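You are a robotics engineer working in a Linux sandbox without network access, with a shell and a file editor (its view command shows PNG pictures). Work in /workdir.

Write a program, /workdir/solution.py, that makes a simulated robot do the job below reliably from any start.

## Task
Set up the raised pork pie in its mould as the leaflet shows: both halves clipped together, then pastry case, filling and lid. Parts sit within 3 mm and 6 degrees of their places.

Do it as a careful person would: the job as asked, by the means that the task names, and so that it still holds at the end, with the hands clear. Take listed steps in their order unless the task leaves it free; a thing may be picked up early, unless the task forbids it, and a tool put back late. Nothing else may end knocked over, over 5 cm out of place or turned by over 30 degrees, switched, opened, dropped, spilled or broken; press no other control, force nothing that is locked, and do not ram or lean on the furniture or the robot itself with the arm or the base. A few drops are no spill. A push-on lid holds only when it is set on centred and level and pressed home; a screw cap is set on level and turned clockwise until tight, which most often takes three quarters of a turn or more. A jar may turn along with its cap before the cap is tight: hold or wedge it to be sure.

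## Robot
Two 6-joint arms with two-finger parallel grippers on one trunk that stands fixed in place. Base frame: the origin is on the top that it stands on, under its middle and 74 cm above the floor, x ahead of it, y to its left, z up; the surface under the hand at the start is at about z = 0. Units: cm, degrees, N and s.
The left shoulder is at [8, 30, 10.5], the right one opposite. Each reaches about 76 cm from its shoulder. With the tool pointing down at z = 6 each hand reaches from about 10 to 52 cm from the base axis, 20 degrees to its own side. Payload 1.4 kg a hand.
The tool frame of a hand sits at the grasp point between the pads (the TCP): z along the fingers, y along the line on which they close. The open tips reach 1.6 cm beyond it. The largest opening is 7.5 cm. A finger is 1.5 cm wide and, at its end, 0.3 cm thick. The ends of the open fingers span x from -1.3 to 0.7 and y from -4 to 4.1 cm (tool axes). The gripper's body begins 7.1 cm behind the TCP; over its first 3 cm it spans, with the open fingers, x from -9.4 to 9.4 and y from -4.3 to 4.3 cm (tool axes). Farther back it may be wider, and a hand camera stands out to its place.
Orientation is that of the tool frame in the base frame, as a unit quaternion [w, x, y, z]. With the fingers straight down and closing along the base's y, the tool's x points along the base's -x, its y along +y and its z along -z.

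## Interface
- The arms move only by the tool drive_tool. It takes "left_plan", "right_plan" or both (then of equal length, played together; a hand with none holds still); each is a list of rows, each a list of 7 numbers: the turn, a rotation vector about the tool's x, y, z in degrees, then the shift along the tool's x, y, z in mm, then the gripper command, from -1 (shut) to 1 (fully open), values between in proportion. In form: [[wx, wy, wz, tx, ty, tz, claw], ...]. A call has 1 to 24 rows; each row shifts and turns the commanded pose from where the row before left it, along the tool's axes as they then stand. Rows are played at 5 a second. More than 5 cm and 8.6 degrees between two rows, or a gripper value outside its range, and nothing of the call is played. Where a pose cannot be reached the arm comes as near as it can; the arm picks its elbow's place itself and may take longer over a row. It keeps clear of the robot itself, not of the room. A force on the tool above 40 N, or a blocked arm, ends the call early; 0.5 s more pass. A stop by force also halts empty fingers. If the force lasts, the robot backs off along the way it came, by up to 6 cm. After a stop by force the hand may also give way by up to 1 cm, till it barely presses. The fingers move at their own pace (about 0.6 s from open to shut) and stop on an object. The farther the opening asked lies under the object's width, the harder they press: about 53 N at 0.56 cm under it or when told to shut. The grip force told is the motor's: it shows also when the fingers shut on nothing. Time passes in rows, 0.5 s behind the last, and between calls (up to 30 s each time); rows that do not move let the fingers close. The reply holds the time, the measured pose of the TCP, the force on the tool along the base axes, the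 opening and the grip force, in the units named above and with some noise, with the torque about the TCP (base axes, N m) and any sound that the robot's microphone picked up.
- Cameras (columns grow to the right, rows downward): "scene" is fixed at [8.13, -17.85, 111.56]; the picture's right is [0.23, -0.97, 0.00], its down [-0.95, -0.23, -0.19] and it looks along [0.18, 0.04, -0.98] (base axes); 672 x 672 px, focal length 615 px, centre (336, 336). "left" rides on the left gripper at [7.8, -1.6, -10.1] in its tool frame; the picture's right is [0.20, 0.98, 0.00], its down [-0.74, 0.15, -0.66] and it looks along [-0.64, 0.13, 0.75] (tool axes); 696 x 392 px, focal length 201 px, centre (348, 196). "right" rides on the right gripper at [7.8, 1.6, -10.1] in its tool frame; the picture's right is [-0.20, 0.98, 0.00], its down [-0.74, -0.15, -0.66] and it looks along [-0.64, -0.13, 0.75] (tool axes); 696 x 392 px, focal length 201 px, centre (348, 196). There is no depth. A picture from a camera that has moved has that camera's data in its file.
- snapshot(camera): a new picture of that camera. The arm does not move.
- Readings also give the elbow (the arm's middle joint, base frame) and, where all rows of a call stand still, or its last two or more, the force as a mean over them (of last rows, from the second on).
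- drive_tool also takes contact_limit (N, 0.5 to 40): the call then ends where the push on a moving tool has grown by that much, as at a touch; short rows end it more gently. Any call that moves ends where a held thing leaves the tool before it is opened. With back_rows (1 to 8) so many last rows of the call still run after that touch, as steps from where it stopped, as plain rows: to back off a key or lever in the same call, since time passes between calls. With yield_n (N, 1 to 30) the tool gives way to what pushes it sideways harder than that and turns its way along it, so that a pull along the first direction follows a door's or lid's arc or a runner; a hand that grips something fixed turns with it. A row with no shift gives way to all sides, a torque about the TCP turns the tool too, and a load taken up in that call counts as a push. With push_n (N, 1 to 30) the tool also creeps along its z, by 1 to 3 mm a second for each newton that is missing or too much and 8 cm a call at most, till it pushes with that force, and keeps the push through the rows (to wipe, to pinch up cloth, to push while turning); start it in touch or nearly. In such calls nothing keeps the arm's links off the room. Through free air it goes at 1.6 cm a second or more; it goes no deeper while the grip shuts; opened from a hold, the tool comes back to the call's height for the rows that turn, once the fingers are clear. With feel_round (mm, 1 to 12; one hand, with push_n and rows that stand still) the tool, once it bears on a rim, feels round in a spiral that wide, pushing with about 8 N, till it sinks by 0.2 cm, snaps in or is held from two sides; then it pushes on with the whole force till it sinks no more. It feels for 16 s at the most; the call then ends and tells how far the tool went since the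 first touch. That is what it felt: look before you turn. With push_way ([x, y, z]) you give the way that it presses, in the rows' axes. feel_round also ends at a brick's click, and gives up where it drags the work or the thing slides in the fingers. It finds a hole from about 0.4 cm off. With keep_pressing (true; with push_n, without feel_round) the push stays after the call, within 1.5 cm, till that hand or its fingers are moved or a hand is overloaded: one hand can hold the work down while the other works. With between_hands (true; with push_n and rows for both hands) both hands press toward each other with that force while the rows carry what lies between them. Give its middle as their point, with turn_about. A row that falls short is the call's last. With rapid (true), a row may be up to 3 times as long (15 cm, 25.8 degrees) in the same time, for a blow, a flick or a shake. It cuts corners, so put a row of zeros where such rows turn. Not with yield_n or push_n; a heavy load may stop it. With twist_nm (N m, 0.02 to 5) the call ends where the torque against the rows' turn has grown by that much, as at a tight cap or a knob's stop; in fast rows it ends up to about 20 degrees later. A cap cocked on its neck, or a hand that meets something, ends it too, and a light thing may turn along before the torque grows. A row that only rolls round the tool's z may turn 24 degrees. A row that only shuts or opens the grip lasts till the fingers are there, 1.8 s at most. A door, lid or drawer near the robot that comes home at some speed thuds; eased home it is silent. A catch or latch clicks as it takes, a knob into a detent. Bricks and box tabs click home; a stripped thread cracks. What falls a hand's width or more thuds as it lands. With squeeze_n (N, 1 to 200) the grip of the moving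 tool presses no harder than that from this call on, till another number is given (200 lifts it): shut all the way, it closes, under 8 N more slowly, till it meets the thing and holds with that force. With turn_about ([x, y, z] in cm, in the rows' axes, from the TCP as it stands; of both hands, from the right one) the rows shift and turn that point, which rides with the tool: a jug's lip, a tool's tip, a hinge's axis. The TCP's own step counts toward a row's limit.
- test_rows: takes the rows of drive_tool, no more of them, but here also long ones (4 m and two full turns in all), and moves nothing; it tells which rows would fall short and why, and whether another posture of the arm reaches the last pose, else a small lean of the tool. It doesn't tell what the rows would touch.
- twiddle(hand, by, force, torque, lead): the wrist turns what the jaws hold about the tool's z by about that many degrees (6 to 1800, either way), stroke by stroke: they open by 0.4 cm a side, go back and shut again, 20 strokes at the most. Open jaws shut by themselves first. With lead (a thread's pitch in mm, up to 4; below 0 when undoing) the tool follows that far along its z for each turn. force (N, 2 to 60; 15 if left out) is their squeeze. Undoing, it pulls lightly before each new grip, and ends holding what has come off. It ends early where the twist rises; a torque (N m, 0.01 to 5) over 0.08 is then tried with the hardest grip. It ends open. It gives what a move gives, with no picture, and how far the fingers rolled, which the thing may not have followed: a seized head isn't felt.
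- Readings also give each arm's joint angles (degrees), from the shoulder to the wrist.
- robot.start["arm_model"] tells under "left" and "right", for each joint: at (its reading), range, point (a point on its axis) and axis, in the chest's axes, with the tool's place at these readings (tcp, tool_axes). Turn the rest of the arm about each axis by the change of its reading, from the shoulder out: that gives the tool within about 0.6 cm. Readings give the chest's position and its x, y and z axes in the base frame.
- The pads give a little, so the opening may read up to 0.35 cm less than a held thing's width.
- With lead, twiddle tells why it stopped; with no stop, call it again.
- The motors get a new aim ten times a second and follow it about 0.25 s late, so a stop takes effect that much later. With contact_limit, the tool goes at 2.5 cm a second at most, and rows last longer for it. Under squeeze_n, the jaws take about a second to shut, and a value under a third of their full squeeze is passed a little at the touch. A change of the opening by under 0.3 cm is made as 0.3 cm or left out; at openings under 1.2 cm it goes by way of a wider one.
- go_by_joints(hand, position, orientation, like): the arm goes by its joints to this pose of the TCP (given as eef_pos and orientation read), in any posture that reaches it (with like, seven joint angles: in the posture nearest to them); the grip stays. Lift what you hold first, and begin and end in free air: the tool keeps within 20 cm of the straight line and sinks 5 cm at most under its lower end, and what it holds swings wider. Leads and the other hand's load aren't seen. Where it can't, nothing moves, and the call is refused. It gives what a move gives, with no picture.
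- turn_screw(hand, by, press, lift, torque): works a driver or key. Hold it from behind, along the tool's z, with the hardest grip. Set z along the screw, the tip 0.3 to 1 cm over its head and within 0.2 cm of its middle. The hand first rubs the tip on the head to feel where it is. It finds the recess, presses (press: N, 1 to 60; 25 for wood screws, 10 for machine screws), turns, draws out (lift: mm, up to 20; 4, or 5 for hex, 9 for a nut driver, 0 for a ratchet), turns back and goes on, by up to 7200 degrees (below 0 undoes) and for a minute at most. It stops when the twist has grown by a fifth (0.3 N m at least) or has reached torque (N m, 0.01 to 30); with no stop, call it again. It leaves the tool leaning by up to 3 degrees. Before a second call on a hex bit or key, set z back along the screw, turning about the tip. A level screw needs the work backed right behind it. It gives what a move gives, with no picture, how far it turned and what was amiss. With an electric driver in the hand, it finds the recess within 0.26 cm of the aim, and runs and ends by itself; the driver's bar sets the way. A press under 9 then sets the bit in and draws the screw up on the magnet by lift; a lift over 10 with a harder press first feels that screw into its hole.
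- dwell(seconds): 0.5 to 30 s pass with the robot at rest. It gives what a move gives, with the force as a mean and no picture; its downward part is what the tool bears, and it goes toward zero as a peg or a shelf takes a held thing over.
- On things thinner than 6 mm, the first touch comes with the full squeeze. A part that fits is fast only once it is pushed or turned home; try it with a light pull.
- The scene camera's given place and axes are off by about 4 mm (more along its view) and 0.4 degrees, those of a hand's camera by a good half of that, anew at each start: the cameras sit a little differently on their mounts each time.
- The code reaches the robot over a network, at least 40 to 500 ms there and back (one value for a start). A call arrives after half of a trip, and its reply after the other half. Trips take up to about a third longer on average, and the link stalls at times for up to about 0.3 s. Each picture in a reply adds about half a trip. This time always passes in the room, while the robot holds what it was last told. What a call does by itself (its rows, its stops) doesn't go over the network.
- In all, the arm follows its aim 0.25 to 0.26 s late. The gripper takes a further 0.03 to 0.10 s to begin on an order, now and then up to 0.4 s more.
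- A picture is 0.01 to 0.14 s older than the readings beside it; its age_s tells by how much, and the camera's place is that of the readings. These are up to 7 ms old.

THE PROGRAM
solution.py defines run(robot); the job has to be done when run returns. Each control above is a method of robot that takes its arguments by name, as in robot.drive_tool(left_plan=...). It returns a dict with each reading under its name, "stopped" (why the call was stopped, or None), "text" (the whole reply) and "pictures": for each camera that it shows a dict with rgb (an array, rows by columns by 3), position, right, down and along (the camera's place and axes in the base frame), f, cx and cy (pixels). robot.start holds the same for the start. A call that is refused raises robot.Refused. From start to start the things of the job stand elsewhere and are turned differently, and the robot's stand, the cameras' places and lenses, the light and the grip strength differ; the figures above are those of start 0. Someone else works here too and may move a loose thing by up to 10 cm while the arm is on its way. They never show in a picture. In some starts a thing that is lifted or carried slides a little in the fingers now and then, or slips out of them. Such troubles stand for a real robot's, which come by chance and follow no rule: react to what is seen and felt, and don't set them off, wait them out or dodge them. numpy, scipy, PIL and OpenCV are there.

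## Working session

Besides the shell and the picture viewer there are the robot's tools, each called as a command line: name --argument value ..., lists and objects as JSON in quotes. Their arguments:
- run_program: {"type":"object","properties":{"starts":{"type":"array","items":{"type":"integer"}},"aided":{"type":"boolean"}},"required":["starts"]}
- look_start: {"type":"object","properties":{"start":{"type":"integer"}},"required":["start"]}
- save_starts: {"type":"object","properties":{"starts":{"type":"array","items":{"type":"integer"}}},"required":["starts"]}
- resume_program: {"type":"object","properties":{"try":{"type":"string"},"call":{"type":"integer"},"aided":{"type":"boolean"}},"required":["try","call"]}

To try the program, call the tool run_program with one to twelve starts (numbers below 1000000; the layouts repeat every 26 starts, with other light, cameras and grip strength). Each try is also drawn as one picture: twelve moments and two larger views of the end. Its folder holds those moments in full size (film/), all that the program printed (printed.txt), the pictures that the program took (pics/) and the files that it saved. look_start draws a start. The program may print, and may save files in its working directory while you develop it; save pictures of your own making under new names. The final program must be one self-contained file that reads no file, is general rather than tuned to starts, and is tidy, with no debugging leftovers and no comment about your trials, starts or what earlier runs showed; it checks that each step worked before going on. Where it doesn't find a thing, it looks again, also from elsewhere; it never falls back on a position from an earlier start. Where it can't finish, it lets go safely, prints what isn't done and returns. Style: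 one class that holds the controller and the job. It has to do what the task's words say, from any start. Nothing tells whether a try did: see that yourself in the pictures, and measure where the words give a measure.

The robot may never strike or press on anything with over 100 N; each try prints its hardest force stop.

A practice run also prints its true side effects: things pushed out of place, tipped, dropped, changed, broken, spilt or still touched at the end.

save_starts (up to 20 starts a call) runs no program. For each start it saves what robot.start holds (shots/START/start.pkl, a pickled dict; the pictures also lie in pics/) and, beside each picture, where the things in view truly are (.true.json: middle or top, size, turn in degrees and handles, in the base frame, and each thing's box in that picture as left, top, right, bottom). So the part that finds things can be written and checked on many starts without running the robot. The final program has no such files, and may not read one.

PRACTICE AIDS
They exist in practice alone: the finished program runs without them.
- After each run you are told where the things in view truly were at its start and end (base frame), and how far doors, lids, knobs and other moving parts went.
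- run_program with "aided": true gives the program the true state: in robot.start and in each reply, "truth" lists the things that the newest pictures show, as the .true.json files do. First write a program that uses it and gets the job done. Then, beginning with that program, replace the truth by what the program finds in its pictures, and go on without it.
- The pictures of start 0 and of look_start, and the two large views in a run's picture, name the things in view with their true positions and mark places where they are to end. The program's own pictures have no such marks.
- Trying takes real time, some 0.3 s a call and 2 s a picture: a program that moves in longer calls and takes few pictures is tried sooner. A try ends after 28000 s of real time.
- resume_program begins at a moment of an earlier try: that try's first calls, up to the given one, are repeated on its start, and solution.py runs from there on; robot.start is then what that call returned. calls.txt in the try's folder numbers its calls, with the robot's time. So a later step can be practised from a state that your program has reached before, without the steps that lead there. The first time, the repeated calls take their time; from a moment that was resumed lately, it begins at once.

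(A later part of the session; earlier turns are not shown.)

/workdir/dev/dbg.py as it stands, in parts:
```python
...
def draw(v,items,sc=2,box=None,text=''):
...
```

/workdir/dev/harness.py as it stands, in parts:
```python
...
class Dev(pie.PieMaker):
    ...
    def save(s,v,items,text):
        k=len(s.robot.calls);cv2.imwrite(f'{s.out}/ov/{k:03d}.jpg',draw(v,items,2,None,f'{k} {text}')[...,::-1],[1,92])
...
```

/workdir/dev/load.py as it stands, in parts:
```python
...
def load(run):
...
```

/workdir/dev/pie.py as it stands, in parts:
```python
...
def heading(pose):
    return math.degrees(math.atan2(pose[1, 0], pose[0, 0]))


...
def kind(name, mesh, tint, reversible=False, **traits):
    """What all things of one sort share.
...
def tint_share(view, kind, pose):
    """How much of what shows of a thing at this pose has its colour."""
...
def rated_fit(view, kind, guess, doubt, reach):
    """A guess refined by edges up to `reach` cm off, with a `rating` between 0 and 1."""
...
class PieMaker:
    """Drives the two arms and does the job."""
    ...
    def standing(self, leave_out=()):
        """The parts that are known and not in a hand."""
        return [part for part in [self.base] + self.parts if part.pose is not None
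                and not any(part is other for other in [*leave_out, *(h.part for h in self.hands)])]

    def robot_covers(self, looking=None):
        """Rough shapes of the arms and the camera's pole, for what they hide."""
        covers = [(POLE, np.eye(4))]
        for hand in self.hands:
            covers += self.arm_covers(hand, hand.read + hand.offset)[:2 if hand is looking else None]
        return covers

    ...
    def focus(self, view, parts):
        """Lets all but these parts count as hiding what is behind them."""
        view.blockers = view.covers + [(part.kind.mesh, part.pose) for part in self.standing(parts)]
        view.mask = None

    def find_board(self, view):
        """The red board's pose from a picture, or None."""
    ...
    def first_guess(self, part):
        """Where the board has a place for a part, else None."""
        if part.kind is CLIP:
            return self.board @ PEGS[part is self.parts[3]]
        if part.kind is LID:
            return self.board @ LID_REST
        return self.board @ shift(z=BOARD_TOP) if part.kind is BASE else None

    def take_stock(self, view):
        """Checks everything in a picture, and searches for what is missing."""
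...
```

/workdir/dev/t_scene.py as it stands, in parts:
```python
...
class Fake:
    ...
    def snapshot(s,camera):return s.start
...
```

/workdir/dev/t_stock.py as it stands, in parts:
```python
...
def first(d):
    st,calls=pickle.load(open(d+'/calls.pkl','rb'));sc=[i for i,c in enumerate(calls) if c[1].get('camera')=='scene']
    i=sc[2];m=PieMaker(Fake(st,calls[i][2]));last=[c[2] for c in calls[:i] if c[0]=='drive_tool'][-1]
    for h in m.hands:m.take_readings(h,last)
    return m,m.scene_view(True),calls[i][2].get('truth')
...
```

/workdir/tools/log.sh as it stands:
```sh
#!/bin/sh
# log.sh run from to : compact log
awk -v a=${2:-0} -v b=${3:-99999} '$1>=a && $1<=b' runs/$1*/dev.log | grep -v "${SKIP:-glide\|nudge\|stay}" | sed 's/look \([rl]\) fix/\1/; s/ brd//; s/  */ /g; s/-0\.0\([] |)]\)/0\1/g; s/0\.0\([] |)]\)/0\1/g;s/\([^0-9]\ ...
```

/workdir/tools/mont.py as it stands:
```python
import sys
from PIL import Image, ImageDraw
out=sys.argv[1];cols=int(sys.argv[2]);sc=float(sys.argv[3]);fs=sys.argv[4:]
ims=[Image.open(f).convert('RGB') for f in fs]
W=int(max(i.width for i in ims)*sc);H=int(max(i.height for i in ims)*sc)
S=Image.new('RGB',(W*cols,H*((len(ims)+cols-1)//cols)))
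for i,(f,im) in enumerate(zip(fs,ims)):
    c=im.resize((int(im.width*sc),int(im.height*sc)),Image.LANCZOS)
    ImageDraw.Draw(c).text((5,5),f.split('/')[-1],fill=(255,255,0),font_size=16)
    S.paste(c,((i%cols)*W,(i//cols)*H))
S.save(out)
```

```bash
cd /workdir; tools/log.sh 026_start3 95 240 | head -120
```

```text
 95 r .11 .84 held .57 at [-13.10 -9.54 3.07|.8 -.6 -1.9] e(.1 0 .1 0 1/0) Fz-1.5 SLID[.00 -.00 .00|0 0 0]
 98 r .89 .87 held .62 at [6.13 2.14 6.90|-.2 -.6 0] e(-.1 -.1 .1 0 1/1) Fz-1.2 SLID[.00 -.00 .00|0 0 0] base .74/.7[-.02 -.05 0] half .51/.5[-.04 .01 .3] half .51/.8[-.18 -.06 179.5]
100 r .21 .88 held .59 at [6.02 .11 6.83|-.2 -.1 .1] e(-.1 .1 .1 0 0/1) Fz-.6 SLID[.00 .00 -.00|0 0 0] base .82/.8[-.04 -.03 -.1] half .61/.4[-.04 .02 .3] half .55/.7[-.18 -.08 179.7]
102 r .15 .90 held .58 at [6.32 -.14 6.06|.5 0 -.2] e(-.1 .2 .2 -0 1/1) Fz0 SLID[-.00 -.00 .00|0 0 0] base .81/.8[-.14 -.04 -.1] half .68/.3[-.04 .03 .3] half .54/.6[-.18 -.09 179.7]
104 r .10 .89 held .60 at [6.37 .18 6.05|1.6 0 2.4] e(-.1 .1 .2 -1 2/1) Fz-1.3 SLID[.00 .00 .00|0 0 0] base .81/.8[-.25 -.06 -.1] half .69/.3[-.04 .03 .3] half .54/.7[-.19 -.09 179.9]
106 r .09 .86 held .57 at [6.28 -.05 6.00|1.1 .5 .7] e(-.1 .1 .1 -0 1/1) Fz-.1 SLID[-.00 .00 .00|0 0 0] base .79/.8[-.36 -.06 -.1] half .64/.3[-.04 .04 .1] half .53/.6[-.19 -.09 179.9]
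108 r .13 .88 held .58 at [6.34 -.11 5.16|-.6 .4 .6] e(-.1 .1 .2 -0 1/1) Fz-.6 SLID[-.00 .00 -.00|0 0 0] base .81/.7[-.44 -.06 -.1] half .68/.3[-.04 .04 .1] half .58/.5[-.19 -.10 180]
110 r .06 .87 held .64 at [6.39 -.00 3.40|.1 .6 0] e(0 .1 .1 -0 1/1) Fz-.5 SLID[-.00 -.00 -.00|0 0 0] base .69/.7[-.48 -.07 -.1] half .47/.2[-.04 .03 -.1] half .59/.4[-.19 -.10 179.9]
112 r .09 .85 held .61 at [6.51 -.07 1.98|.2 .1 -.7] e(0 .1 .2 0 0/1) Fz.4 SLID[-.00 .00 -.00|0 0 0] base .67/.7[-.52 -.07 -.1] half .38/.1[-.04 .03 -.1] half .59/.3[-.19 -.10 179.8]
114 r .05 .83 held .56 at [6.52 -.09 .46|0 .1 -.6] e(0 .1 .2 -1 0/1) Fz1.7 SLID[-.00 .00 -.00|0 0 0] base .75/.7[-.58 -.05 .1] half .33/.1[-.04 .03 -.1] half .67/.1[-.18 -.10 179.8]
118 r .03 .88 held .58 at [6.33 .02 .47|.2 .5 1.6] e(0 0 .2 -0 1/1) Fz1.0 SLID[-.00 -.00 .00|0 0 0] base .76/.7[-.67 -.02 0] half .30/.1[-.04 .03 -.1] half .67/.1[-.17 -.09 179.8]
122 r .05 .88 held .63 at [6.24 .01 .48|.1 .8 1.3] e(0 0 .2 0 1/1) Fz1.7 SLID[-.00 -.00 .00|0 0 0] base .75/.7[-.70 -.01 0] half .23/.1[-.04 .03 -.1] half .65/.1[-.17 -.09 179.7]
126 r .09 .88 held .61 at [6.18 .02 .46|.2 1.0 1.3] e(0 .1 .2 0 1/1) Fz1.5 SLID[-.00 -.00 .00|0 0 0] base .76/.7[-.70 -.01 -.1] half .22/.1[-.04 .03 -.1] half .67/.1[-.16 -.09 179.7]
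128 fingers 2.4 -> 2.44 .1 N
130 r .10 .87 base .80/.7[-.71 -.02 0] e(0 .7 -.1 0 0/0)
130 SEATED clip True s.57 .21 1.4 [5.95 .06 .30|.1 0 1.4] TRUE hal(0 .05 0 0/0) hal(-.1 -.05 0 0/0) cli(-.15 0 0 1/0)
134 stock clip off [ 2. -3. .] 127 (0, 0) case off [ 1. -3. -.] -1 (0, 0) filling off [ 2. -3. -1.] 15 (0, 25) lid off [ 1. -2. -.] -0 (0, 0)
134 take clip NONE
137 r 1.46 .83
137 inspect clip .35 [13.22 -10.28 1.50|0 0 59.5] e(-.8 -.2 0 59 0/0)
137 take clip right 2.7 [-.61 .00 5.38|0 -10 0] [-22. -15. 130. 56. 1. 8.]
139 r .83 .75
139 inspect clip .52 [12.89 -9.27 1.50|0 0 -27.6] e(.2 .1 0 -28 0/0)
139 take clip right 3.2 [-.61 .00 5.38|0 -10 0] [-23. -12. 127. 66. 10. 95.]
142 r .27 .87
142 inspect clip .51 [13.01 -9.50 1.50|0 0 46.1] e(0 0 0 46 0/0)
142 take clip right 2.7 [-.61 .00 5.38|0 -10 0] [-22. -14. 128. 56. 4. 22.]
144 r .44 .77
144 inspect clip .47 [13.04 -9.41 1.50|0 0 -46.7] e(.1 0 0 -47 0/0)
144 take clip right 3.7 [.78 -.00 5.30|0 0 180] [-13. -8. 125. 63. -. -56.]
144 SETBACK the mould clip keeps moving
148 stock clip off [ 2. -3. .] 127 (0, 0) clip off [ 1. -3. -.] -47 (0, 0) case off [ 1. -3. -.] -1 (0, 0) filling off [ 2. -3. -1.] 15 (0, 25) lid off [ 1. -2. -.] -0 (0, 0)
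148 take clip NONE
151 r 1.27 .80
151 inspect clip .45 [9.51 12.20 1.50|0 0 -174.0] e(12.2 -3.5 -.3 -175 0/0)
151 take clip NONE
151 SETBACK the mould clip cannot be reached
155 stock clip off [ 1. -3. -.] 127 (0, 0) clip off [ 1. -3. -.] -47 (0, 0) case off [ 1. -3. -.] -1 (0, 0) filling off [ 2. -3. -1.] 15 (0, 25) lid off [ 1. -2. -.] -0 (0, 0)
155 take clip NONE
158 r .53 .62
158 inspect clip .42 [14.92 .15 2.33|91.8 15.9 45.6] e(7.5 -3.7 -2.0 39 90/0)
158 take clip NONE
158 SETBACK the mould clip cannot be reached
162 stock clip off [ 1. -3. -.] -53 (0, 0) clip off [ 1. -3. -.] -47 (0, 0) case off [ 1. -3. -.] -1 (0, 0) filling off [ 2. -3. -1.] 15 (0, 25) lid off [ 1. -2. -.] -0 (0, 0)
162 take clip NONE
165 r .28 .58
165 SETBACK the mould clip is not where it was
169 stock clip off [ 3. -5. -.] 127 (0, 0) clip off [ 1. -3. -.] -47 (0, 0) case off [ 1. -3. -.] -1 (0, 0) filling off [ 2. -3. -1.] 15 (0, 25) lid off [ 1. -2. -.] -0 (0, 0)
169 take clip right 2.7 [-.61 .00 5.38|0 -10 0] [ -4. 9. 107. 57. -7. -42.]
172 r 1.95 .90
172 inspect clip .47 [6.77 15.87 2.30|46.8 80.9 -46.8] e(13.4 -2.2 -2.3 -28 90/0)
172 take clip NONE
172 SETBACK the mould clip cannot be reached
176 stock clip off [ 3. -5. -.] 127 (0, 0) clip off [ 1. -3. -.] -47 (0, 0) case off [ 1. -3. -.] -1 (0, 0) filling off [ 2. -3. -1.] 15 (0, 25) lid off [ 1. -2. -.] -0 (0, 0)
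176 take clip right 2.7 [-.61 .00 5.38|0 -10 0] [ -4. 9. 107. 57. -7. -42.]
179 r .57 .46
179 inspect clip .40 [7.49 14.94 .00|0 0 19.1] e(14.9 -1.5 -1.8 18 0/0)
179 take clip NONE
179 SETBACK the mould clip cannot be reached
183 stock clip off [ 3. -5. -.] 127 (0, 0) clip off [ 1. -3. -.] -47 (0, 0) case off [ 1. -3. -.] -1 (0, 0) filling off [ 2. -3. -1.] 15 (0, 25) lid off [ 1. -2. -.] -0 (0, 0)
183 take clip right 2.7 [-.61 .00 5.38|0 -10 0] [ -4. 9. 107. 57. -7. -42.]
186 r .56 .53
186 inspect clip .41 [9.23 7.69 1.50|0 0 -160.4] e(7.7 -3.2 -.3 -161 0/0)
186 take clip NONE
186 SETBACK the mould clip cannot be reached
190 stock clip off [ 3. -5. -.] 127 (0, 0) clip off [ 1. -3. -.] -47 (0, 0) case off [ 1. -3. -.] -1 (0, 0) filling off [ 2. -3. -1.] 15 (0, 25) lid off [ 1. -2. -.] -0 (0, 0)
190 take clip right 2.7 [-.61 .00 5.38|0 -10 0] [ -4. 9. 107. 57. -7. -42.]
193 r .37 .45
193 inspect clip .56 [7.73 9.83 1.50|0 0 22.4] e(9.8 -1.7 -.3 21 0/0)
193 take clip right 5.3 [.78 -.00 5.30|0 0 180] [ 2. 24. 89. 68. . -111.]
195 r .61 .78
195 SETBACK the mould clip is not where it was
200 stock clip off [ 3. -5. -.] 127 (0, 0) clip off [ 1. -3. -.] -47 (0, 0) case off [ 1. -3. -.] -1 (0, 0) filling off [ 2. -3. -1.] 15 (0, 25) lid off [ 1. -2. -.] -0 (0, 0)
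200 take clip right 2.7 [-.61 .00 5.38|0 -10 0] [ -4. 9. 107. 57. -7. -42.]
203 r 1.84 .91
203 inspect clip .46 [5.98 19.16 .82|42.5 66.1 -55.2] e(16.7 -1.1 -3.1 -66 75/0)
203 take clip NONE
203 SETBACK the mould clip cannot be reached
207 stock clip off [ 3. -5. -.] 127 (0, 0) clip off [ 1. -3. -.] -47 (0, 0) case off [ 1. -3. -.] -1 (0, 0) filling off [ 2. -3. -1.] 15 (0, 25) lid off [ 1. -2. -.] -0 (0, 0)
207 take clip right 2.7 [-.61 .00 5.38|0 -10 0] [ -4. 9. 107. 57. -7. -42.]
210 r .59 .49
210 SETBACK the mould clip is not where it was
214 stock clip MISSING clip off [ 1. -3. -.] -47 (0, 0) case off [ 1. -3. -.] -1 (0, 0) filling off [ 2. -3. -1.] 15 (0, 25) lid off [ 1. -2. -.] -0 (0, 0)
217 stock clip MISSING clip off [ . -. -.] -47 (0, 0) filling off [ . -. -1.] 15 (0, 25)
218 r 1.33 .76
220 stock clip MISSING clip off [ . -. -.] -47 (0, 0) filling off [ . -. -1.] 15 (0, 25)
221 r 1.01 .86
223 stock clip MISSING clip off [ . -. -.] -47 (0, 0) filling off [ . -. -1.] 15 (0, 25)
224 r 1.85 .80
228 stock clip MISSING clip off [ 1. -3. -.] -47 (0, 0) case off [ 1. -3. -.] -1 (0, 0) filling off [ 2. -3. -1.] 15 (0, 25) lid off [ 1. -2. -.] -0 (0, 0)
229 l .00 .00
231 stock clip MISSING clip off [ 1. -3. -.] -47 (0, 0) case off [ 1. -3. -.] -1 (0, 0) filling off [ 2. -3. -1.] 15 (0, 25) lid off [ 1. -2. -.] -0 (0, 0)
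232 l .63 .58
234 stock clip MISSING clip off [ . -. -.] -47 (0, 0) filling off [ . -. -1.] 15 (0, 25)
235 l 1.85 .71
235 SETBACK the mould clip is not in sight
238 stock clip MISSING clip off [ 1. -3. -.] -47 (0, 0) case off [ 1. -3. -.] -1 (0, 0) filling off [ 2. -3. -1.] 15 (0, 25) lid off [ 1. -2. -.] -0 (0, 0)
```

```bash
cd /workdir; ls runs/026_start3/ov | head -20 | tr '\n' ' '; grep -n "stock" runs/026_start3/dev.log | head; python3 tools/mont.py /tmp/m.png 2 0.7 runs/026_start3/ov/134.jpg runs/026_start3/ov/$(ls runs/026_start3/ov | head -1)
```

```text
007.jpg 011.jpg 013.jpg 015.jpg 018.jpg 021.jpg 024.jpg 026.jpg 028.jpg 032.jpg 034.jpg 038.jpg 040.jpg 044.jpg 048.jpg 052.jpg 054.jpg 056.jpg 057.jpg 060.jpg 3:  7  stock half off [ 1. -3.  0.] -1 (0, 0) half off [ 1. -2. -0.] 0 (0, 0) clip off [ 1. -2. -0.] -1 (0, 0) clip MISSING case off [ 1. -3. -0.] -1 (0, 0) filling off [ 2. -3. -1.] 16 (0, 25) lid off [ 1. -2. -0.] -0 (0, 0)
44: 48  stock half off [ 1. -3. -0.] 0 (0, 0) clip off [ 1. -2. -0.] -1 (0, 0) clip MISSING case off [ 1. -3. -0.] -1 (0, 0) filling off [ 2. -3. -1.] 16 (0, 25) lid off [ 1. -2. -0.] -0 (0, 0)
78: 82  stock clip off [ 1. -2. -0.] -1 (0, 0) clip MISSING case off [ 1. -3. -0.] -1 (0, 0) filling off [ 2. -3. -1.] 16 (0, 25) lid off [ 1. -2. -0.] -0 (0, 0)
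132:134  stock clip off [ 2. -3.  0.] 127 (0, 0) case off [ 1. -3. -0.] -1 (0, 0) filling off [ 2. -3. -1.] 15 (0, 25) lid off [ 1. -2. -0.] -0 (0, 0)
156:148  stock clip off [ 2. -3.  0.] 127 (0, 0) clip off [ 1. -3. -0.] -47 (0, 0) case off [ 1. -3. -0.] -1 (0, 0) filling off [ 2. -3. -1.] 15 (0, 25) lid off [ 1. -2. -0.] -0 (0, 0)
167:155  stock clip off [ 1. -3. -0.] 127 (0, 0) clip off [ 1. -3. -0.] -47 (0, 0) case off [ 1. -3. -0.] -1 (0, 0) filling off [ 2. -3. -1.] 15 (0, 25) lid off [ 1. -2. -0.] -0 (0, 0)
178:162  stock clip off [ 1. -3. -0.] -53 (0, 0) clip off [ 1. -3. -0.] -47 (0, 0) case off [ 1. -3. -0.] -1 (0, 0) filling off [ 2. -3. -1.] 15 (0, 25) lid off [ 1. -2. -0.] -0 (0, 0)
187:169  stock clip off [ 3. -5. -0.] 127 (0, 0) clip off [ 1. -3. -0.] -47 (0, 0) case off [ 1. -3. -0.] -1 (0, 0) filling off [ 2. -3. -1.] 15 (0, 25) lid off [ 1. -2. -0.] -0 (0, 0)
198:176  stock clip off [ 3. -5. -0.] 127 (0, 0) clip off [ 1. -3. -0.] -47 (0, 0) case off [ 1. -3. -0.] -1 (0, 0) filling off [ 2. -3. -1.] 15 (0, 25) lid off [ 1. -2. -0.] -0 (0, 0)
209:183  stock clip off [ 3. -5. -0.] 127 (0, 0) clip off [ 1. -3. -0.] -47 (0, 0) case off [ 1. -3. -0.] -1 (0, 0) filling off [ 2. -3. -1.] 15 (0, 25) lid off [ 1. -2. -0.] -0 (0, 0)
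```

View /tmp/m.png

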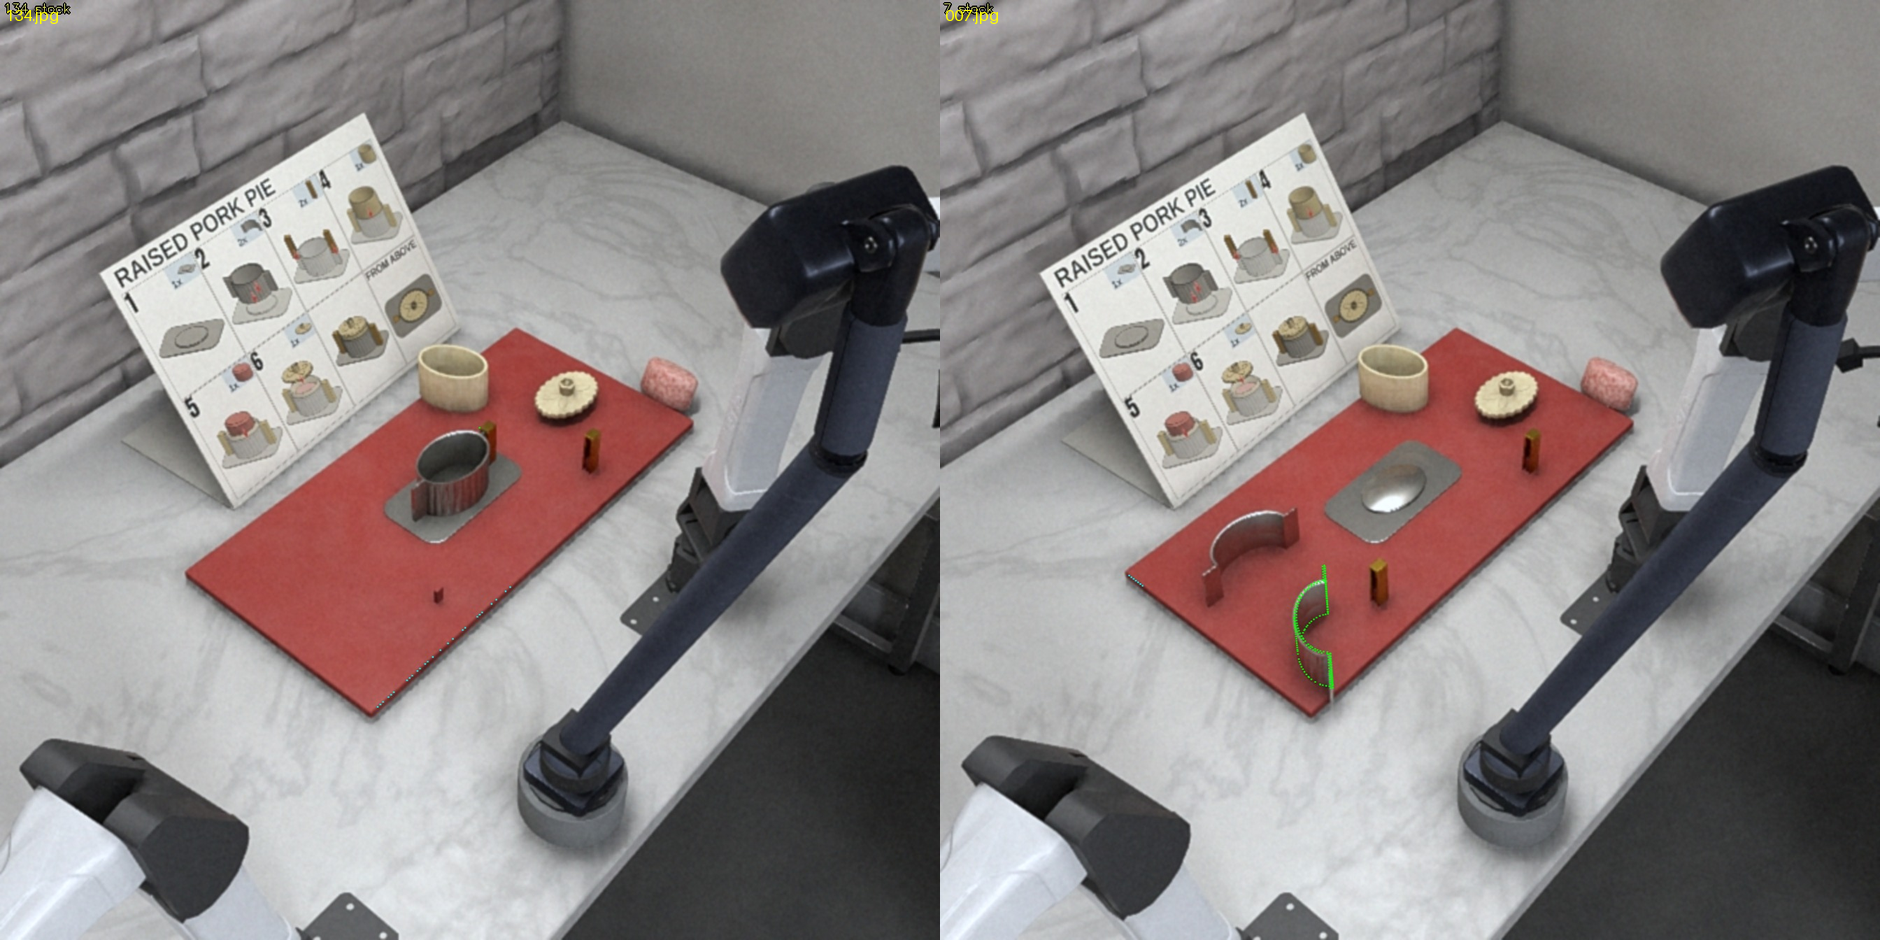

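```bash
cd /workdir/dev; cat dbg.py rep.py t_stock.py
```

```text
from pie import *
from PIL import Image
np.set_printoptions(precision=2,suppress=True,linewidth=200)
def draw(v,items,sc=2,box=None,text=''):
    im=cv2.resize(np.clip(v.image,0,255).astype(np.uint8),None,fx=sc,fy=sc,interpolation=cv2.INTER_CUBIC)
    for m,T,*col in items:
        P,D=outline(v,m,T,2.5);P=apply(T,P);P=P[in_sight(v,P,[(a,b) for a,b,*_ in items if b is not T])]
        for q in (pixels_of(v,apply(inv(v.pose),P))+.5)*sc-.5:
            cv2.circle(im,(int(round(q[0]*16)),int(round(q[1]*16))),10 if sc<4 else 18,col[0] if col else (0,255,0),-1,cv2.LINE_AA,4)
    if box is not None: im=np.ascontiguousarray(im[int(box[1]*sc):int(box[3]*sc),int(box[0]*sc):int(box[2]*sc)])
    if text:cv2.putText(im,text,(4,18),0,.6,(0,0,0),4);cv2.putText(im,text,(4,18),0,.6,(255,255,0),1)
    return im
def sheet(ims,cols,out):
    H=max(i.shape[0] for i in ims);W=max(i.shape[1] for i in ims)
    S=np.zeros((H*((len(ims)+cols-1)//cols),W*cols,3),np.uint8)
    for k,i in enumerate(ims):S[k//cols*H:k//cols*H+i.shape[0],k%cols*W:k%cols*W+i.shape[1]]=i
    Image.fromarray(S).save(out)
def vs_truth(m,part,things,rel=True):
    """position error (cm, board-relative), yaw error, (tilt, true tilt)"""
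    b=[t for t in things if 'board' in t['name']]
    A=frame((*b[0]['centre'][:2],0),(0,0,b[0]['yaw']))@inv(m.board) if b else np.eye(4)
    b=[t for t in things if 'base' in t['name']]
    if rel and b and part.kind is not BASE and m.base.pose is not None and norm((part.pose-m.base.pose)[:2,3])<9:
        A=frame((*b[0]['centre'][:2],1.5),(0,0,b[0]['yaw']))@inv(m.base.pose)
    P=A@part.pose;mid=part.kind.mesh.middle.copy()
    if part.kind is LID:mid[2]=1.4
    c=apply(P,mid);ts=[t for t in things if t['name']==part.kind.name]
    if not ts:return None
    t=min(ts,key=lambda t:norm(c-t['centre']));per=360 if part.kind in(HALF,CLIP) and t['tilt']<60 else 180
    return c-t['centre'],(heading(P)-t['yaw']+per/2)%per-per/2,(round(tilt(P)),t['tilt'])
def true_on_base(T):
    b=[t for t in T or [] if t['name']=='mould base']
    if not b:return ''
    B=inv(frame((*b[0]['centre'][:2],1.5),(0,0,b[0]['yaw'])));out=[]
    for t in T:
        n=t['name'].split()[1];c=apply(B,t['centre'])
        if n in('base','prep') or abs(c[0])>8 or abs(c[1])>4.5:continue
        want={'half':(0,1.65,2.9),'clip':(6.15,0,3.1),'case':(0,0,3.5),'filling':(0,0,3.25),'lid':(0,0,7.0)}[n]
        d=c-np.array(want)*(np.sign(c[0]) or 1,np.sign(c[1]) or 1,1)
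        out.append('%s(%.2g %.2g %.1f %d/%d)'%(n[:3],*d.round(2)+0.,(t['yaw']-b[0]['yaw']+90)%180-90,t['tilt']))
    return ' '.join(out)
"""replay helper: world(run) -> iterate looks with a PieMaker set to the recorded state"""
import sys,pickle,glob
from dbg import *
class Fake:
    def __init__(s,st):s.start=st
KK={k.name.split()[1]:k for k in(BASE,HALF,CLIP,CASE,FILLING,LID)}
def looks(run):
    d=glob.glob(f'/workdir/runs/{run}')+glob.glob(f'/workdir/runs/{run}*');d=d[0];st,calls=pickle.load(open(d+'/calls.pkl','rb'));m=PieMaker(Fake(st))
    for s in pickle.load(open(d+'/states.pkl','rb')):
        r=calls[s['call']-1][2]
        if s['side'] not in r.get('pictures',{}):continue
        h=[h for h in m.hands if h.side==s['side']][0];m.board=s['board'];todo=list(s['parts'])
        for o in m.hands:o.part=None
        for p in [m.base]+m.parts:
            e=next((e for e in todo if e[0]==p.kind.name.split()[1]),None);p.pose,p.placed=None,False
            if e:p.pose,p.placed=e[1:];todo=[x for x in todo if x is not e]
        h.pose,h.width,h.mount=s['tool'],s['width'],inv(s['tool'])@s['cam'];h.read=joints_for(h.arm,h.pose);h.offset=np.zeros(6)
        v=view_of(r['pictures'][s['side']],m.gains[s['side']]);v.pose=s['cam'];v.covers=v.blockers=[]
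        v.riders=[(a,inv(h.mount)@b) for a,b in m.hand_covers(h)]
        if s['held']:
            k=KK[s['held'][0]];h.part=next(p for p in m.parts if p.kind is k and p.pose is None);h.hold=inv(h.pose)@s['held'][1];h.grasp=s['grasp'];h.mesh=k.mesh;h.sunk=h.bumped=False
        yield s['call'],m,h,v,r.get('truth'),s
"""first full survey of recorded runs: t_stock.py RUN.."""
import sys,pickle,glob,time
from dbg import *
class Fake:
    def __init__(s,st,r):s.start=st;s.r=r
    def snapshot(s,camera):return s.r
def first(d):
    st,calls=pickle.load(open(d+'/calls.pkl','rb'));sc=[i for i,c in enumerate(calls) if c[1].get('camera')=='scene']
    i=sc[2];m=PieMaker(Fake(st,calls[i][2]));last=[c[2] for c in calls[:i] if c[0]=='drive_tool'][-1]
    for h in m.hands:m.take_readings(h,last)
    return m,m.scene_view(True),calls[i][2].get('truth')
if __name__=='__main__':
  for run in sys.argv[1:]:
   for d in sorted(glob.glob(f'/workdir/runs/{run}')):
    m,v,th=first(d);t=time.time();m.take_stock(v);out=[];good=[]
    for p in [m.base]+m.parts:
        n=p.kind.name.split()[1]
        if p.pose is None:out.append(n+' MISSING');continue
        m.focus(v,[p]);r=rated_fit(v,p.kind,p.pose,RESTING,.3).rating;e=th and vs_truth(m,p,th);good.append('%.2f'%r)
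        if e and (norm(e[0])>1.3 or abs(e[1])>8 or abs(e[2][0]-e[2][1])>9):out.append(f'{n} {e[0]} {e[1]:.0f} {e[2]} r{r:.2f}')
    print(d[14:],'%.0fs'%(time.time()-t),' '.join(good),'|','; '.join(out),flush=True)
```

```bash
cd /workdir/dev; export OMP_NUM_THREADS=1; cat > /tmp/a.py <<'E'
import sys;sys.path.insert(0,'/workdir/dev')
from t_stock import *
m,v,th=first('/workdir/runs/026_start3')
print(m.board[:3,3],heading(m.board));print([(t['name'],t['centre']) for t in th])
for p in [m.base]+m.parts:
    g=m.first_guess(p)
    if g is None:continue
    m.focus(v,[p]);f=rated_fit(v,p.kind,g,RESTING,.4);print(p.kind.name,f.rating,f.support,f.shown,tint_share(v,p.kind,f.pose),(inv(m.board)@f.pose)[:3,3],heading(inv(m.board)@f.pose))
m.take_stock(v);v.mask=None
im=draw(v,[(BOARD,m.board,(0,255,255))]+[(p.kind.mesh,p.pose) for p in m.standing()]+[(a,b,(255,255,0)) for a,b in v.covers],3,(100,150,600,620))
Image.fromarray(im).save('/tmp/m.png')
E
python3 /tmp/a.py
```

```text
[ 35.12 -24.48   0.  ] -90.10487157789103
[('mould half', [25.1, 0.3, 4.1]), ('mould half', [38.7, -3.2, 4.1]), ('mould clip', [24.5, -9.0, 4.3]), ('mould clip', [24.5, -35.0, 4.3]), ('pastry case', [44.9, -34.2, 4.3]), ('pork filling', [25.6, -52.3, 2.7]), ('pastry lid', [33.5, -42.0, 3.7])]
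mould base 0.7385716295261167 0.7385716295261167 1.0 1.0 [0.06 0.08 1.5 ] 0.3133373941692806
mould clip 0.5091534011963411 0.5091534011963411 1.0 0.7960798740386963 [-13.05  -9.45   1.5 ] -1.291055055644369
mould clip 0.0 0.0 0.0 0.0 [13.  -9.5  1.5] -2.202410661800667e-18
pastry lid 0.4429973228427137 0.7280564697154164 0.36507936507936506 1.0 [19.94 -0.49  2.3 ] 0.04991173661158249
```

View /tmp/m.png

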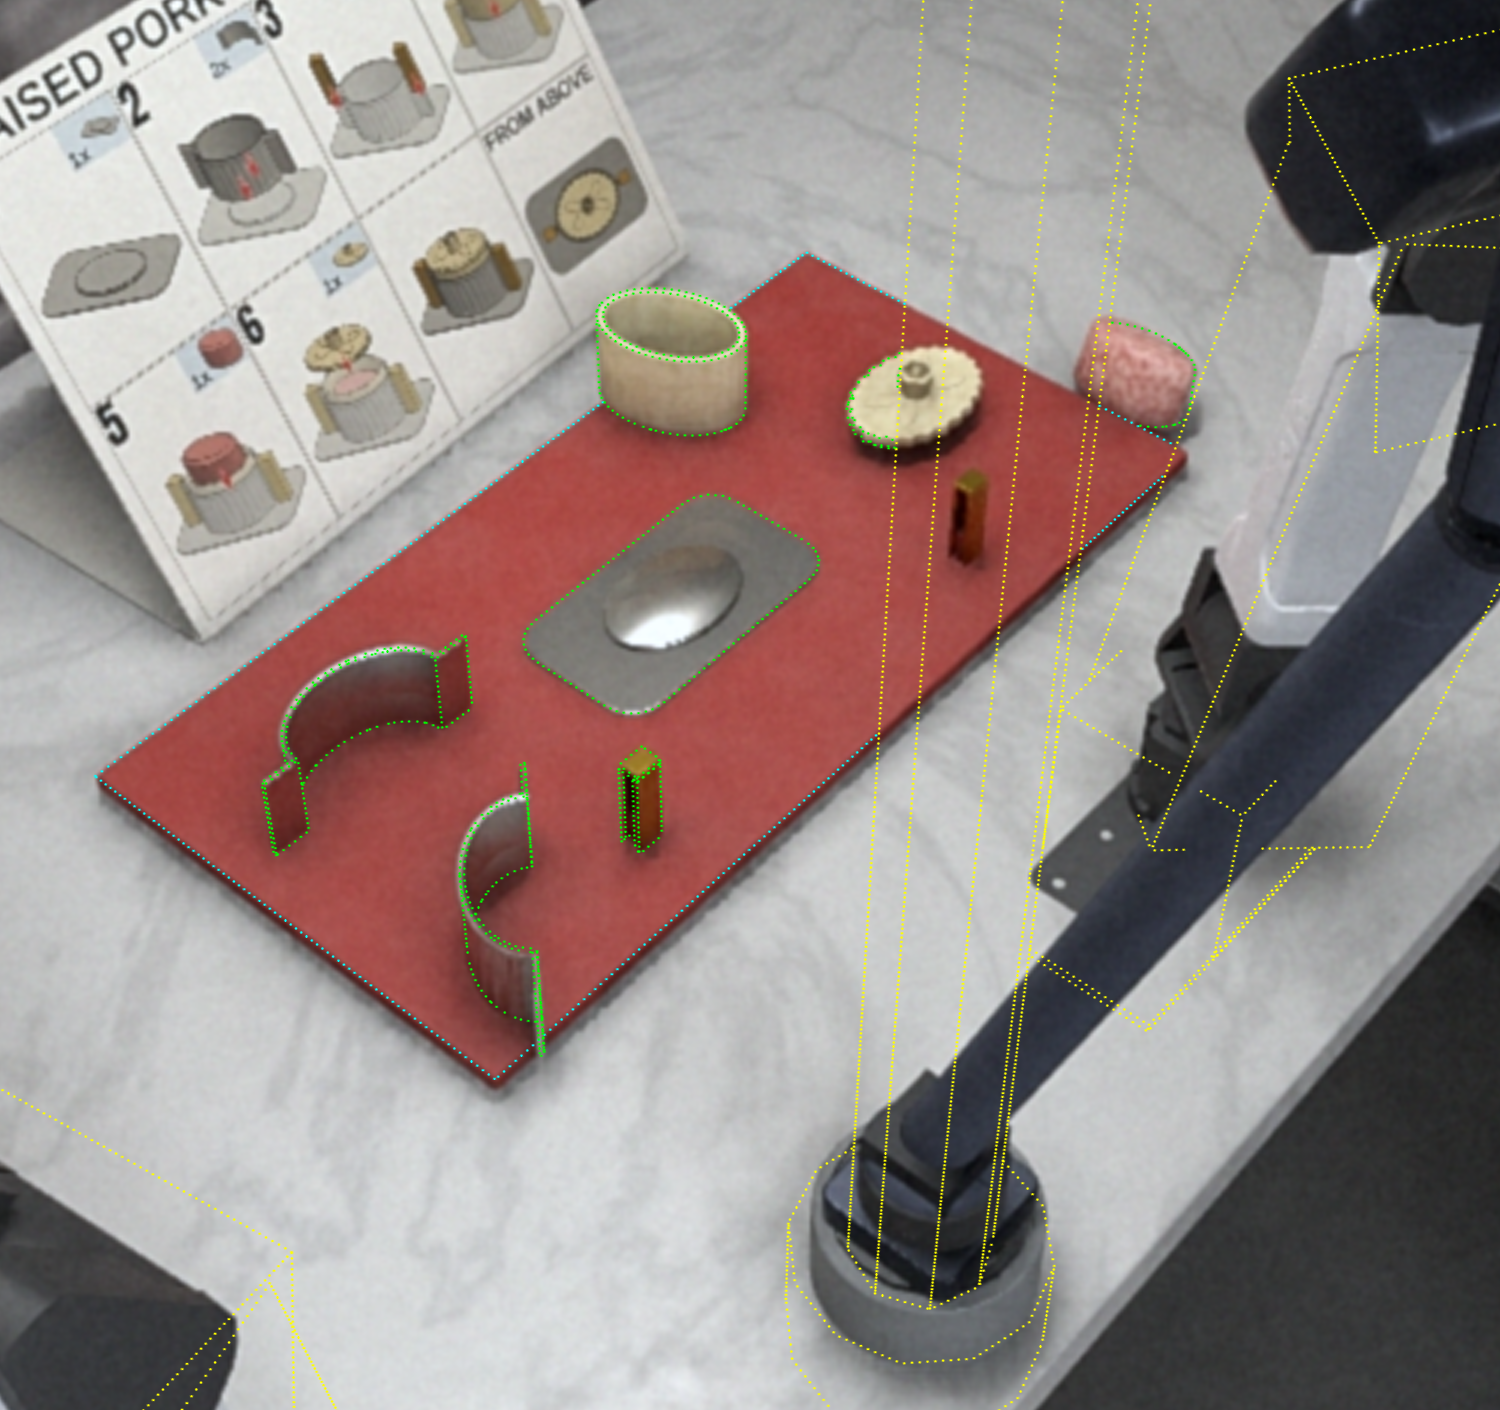

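```bash
cd /workdir/dev; export OMP_NUM_THREADS=1; cat t_scene.py | head -30; cat > /tmp/a.py <<'E'
import sys,pickle,json,glob;sys.path.insert(0,'/workdir/dev')
from t_stock import *
for n in list(range(40)):
    st=pickle.load(open(f'/workdir/shots/{n}/start.pkl','rb'));m=PieMaker(Fake(st,st))
    th=[t for f in glob.glob(f'/workdir/shots/{n}/pics/*.true.json') for t in (lambda j:j if isinstance(j,list) else j['things'])(json.load(open(f)))]
    b=[t for t in th if 'board' in t['name'] or 'base' in t['name']]
    v=m.snapshot('scene');v.blockers=v.covers=m.robot_covers();B=m.find_board(v)
    p=st['pictures']['scene']
    print(n,np.array(p['position']).round(),'f%d'%p['f'],b and B is not None and (B[:2,3]-b[0]['centre'][:2],round(heading(B)+90,1)))
E
python3 /tmp/a.py
```

```text
import sys,pickle,json,time
from dbg import *
class Fake:
    def __init__(s,st):s.start=st
    def snapshot(s,camera):return s.start
for s in map(int,sys.argv[1:]):
    st=pickle.load(open(f'../shots/{s}/start.pkl','rb'));th=json.load(open(f'../shots/{s}/pics/000_scene.true.json'))['things']
    m=PieMaker(Fake(st));t=time.time()
    try:v=m.scene_view(True)
    except Setback as e:print(s,e);continue
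    m.take_stock(v);out=[];good=[]
    for p in [m.base]+m.parts:
        n=p.kind.name.split()[1]
        if p.pose is None:out.append(n+' MISSING');continue
        m.focus(v,[p]);r=rated_fit(v,p.kind,p.pose,RESTING,.3).rating;e=vs_truth(m,p,th);good.append('%.2f'%r)
        if e and (norm(e[0])>1.4 or abs(e[1])>8 or abs(e[2][0]-e[2][1])>9):out.append(f'{n} {e[0]} {e[1]:.0f} {e[2]} r{r:.2f}')
    print(s,'%.0fs'%(time.time()-t),' '.join(good),'|','; '.join(out),flush=True)
    q=pixels_of(v,apply(inv(v.pose)@m.board,oblong(-38,38,-22,18,0)));lo=np.maximum(q.min(0),0);hi=q.max(0)
    im=draw(v,[(BOARD,m.board,(0,255,255))]+[(p.kind.mesh,p.pose) for p in m.standing()],2,(*lo,*hi),str(s));cv2.imwrite(f'/tmp/sc_{s}.png',im[...,::-1])
0 [  8. -18. 112.] f615 (array([-0.37,  0.19]), 0.4)
1 [  4.   1. 102.] f824 (array([ 0.89, -0.59]), 0.2)
2 [-12. -15. 108.] f682 (array([-0.25,  0.49]), 0.0)
3 [-36.  54. 106.] f923 (array([ 1.34, -2.56]), 0.1)
4 [ -0. -21. 110.] f640 (array([-0.03,  0.57]), 0.0)
5 [ -5.   4. 113.] f586 (array([ 0.02, -0.89]), 0.0)
6 [ -1. -14. 135.] f923 (array([ 0.33, -0.71]), -0.2)
7 [ 10.  -5. 102.] f702 (array([ 0.25, -0.06]), 0.2)
8 [-6. 50. 77.] f692 (array([ 0.84, -0.76]), -0.2)
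9 [  6.   7. 100.] f770 (array([-0.59, -0.51]), -0.5)
10 [ -1.  -6. 112.] f606 (array([-0.14,  0.51]), 0.3)
11 [  3.   5. 111.] f651 (array([0.38, 0.92]), -0.2)
12 [-43.  55. 102.] f923 (array([ 0.98, -1.79]), 0.2)
13 [ -4.   7. 109.] f597 (array([-0.13,  0.26]), 0.3)
14 [-13. -13. 108.] f734 (array([-0.33,  0.38]), -0.2)
15 [-5.  2. 98.] f828 (array([0.54, 0.03]), 0.7)
16 [  1.   3. 116.] f606 (array([-0.47,  0.07]), 0.1)
17 [  4.   2. 100.] f695 (array([ 0.1 , -1.03]), -0.0)
18 [11. 19. 98.] f713 (array([ 0.25, -0.3 ]), -0.2)
19 [  5.   1. 100.] f793 (array([0.43, 0.02]), -0.1)
20 [-13.  -4. 113.] f654 (array([ 0.25, -0.7 ]), -0.4)
21 [13. 22. 98.] f742 (array([-0.54, -0.01]), 0.1)
22 [ -1. -40. 106.] f688 []
23 [  0.   1. 100.] f772 (array([-0.2 ,  0.34]), 0.3)
24 [ -1.   0. 108.] f571 (array([ 0.02, -0.37]), 0.0)
25 [  3. -40. 110.] f723 (array([ 0.25, -0.09]), 0.2)
26 [  6.  10. 107.] f711 (array([1.46, 0.03]), 0.4)
27 [-8. -9. 98.] f741 (array([-0.27, -1.19]), 0.0)
28 [ -0.  -8. 111.] f625 (array([ 0.04, -0.08]), -0.5)
29 [ -3. -39. 139.] f923 (array([ 0.58, -0.48]), 0.0)
30 [  8.  13. 107.] f723 (array([ 0.29, -0.41]), 0.2)
31 [-18.   6. 146.] f923 (array([ 1.54, -0.67]), -0.4)
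32 [  8.  -3. 102.] f759 (array([-0.92, -0.91]), 0.4)
33 [ 9. 17. 99.] f687 (array([0.06, 0.44]), -0.1)
34 [-5. 40. 88.] f923 (array([-0.41,  0.  ]), -0.1)
35 [ 15.  19. 100.] f674 (array([-0.02, -0.43]), 0.4)
36 [  2.   5. 111.] f609 (array([ 0.29, -0.61]), -0.1)
37 [ -1.  15. 107.] f663 (array([-0.43,  0.53]), -0.4)
38 [-99. 109. 149.] f923 (array([ 1.19, -1.48]), -0.4)
39 [  2.  -7. 113.] f593 (array([0.74, 0.49]), 0.0)
```

```bash
cd /workdir; python3 tools/mont.py /tmp/m.png 4 0.72 $(for n in 0 8 12 38 34 22 31 18; do echo shots/$n/pics/000_scene.png; done)
```

```text
(no output)
```

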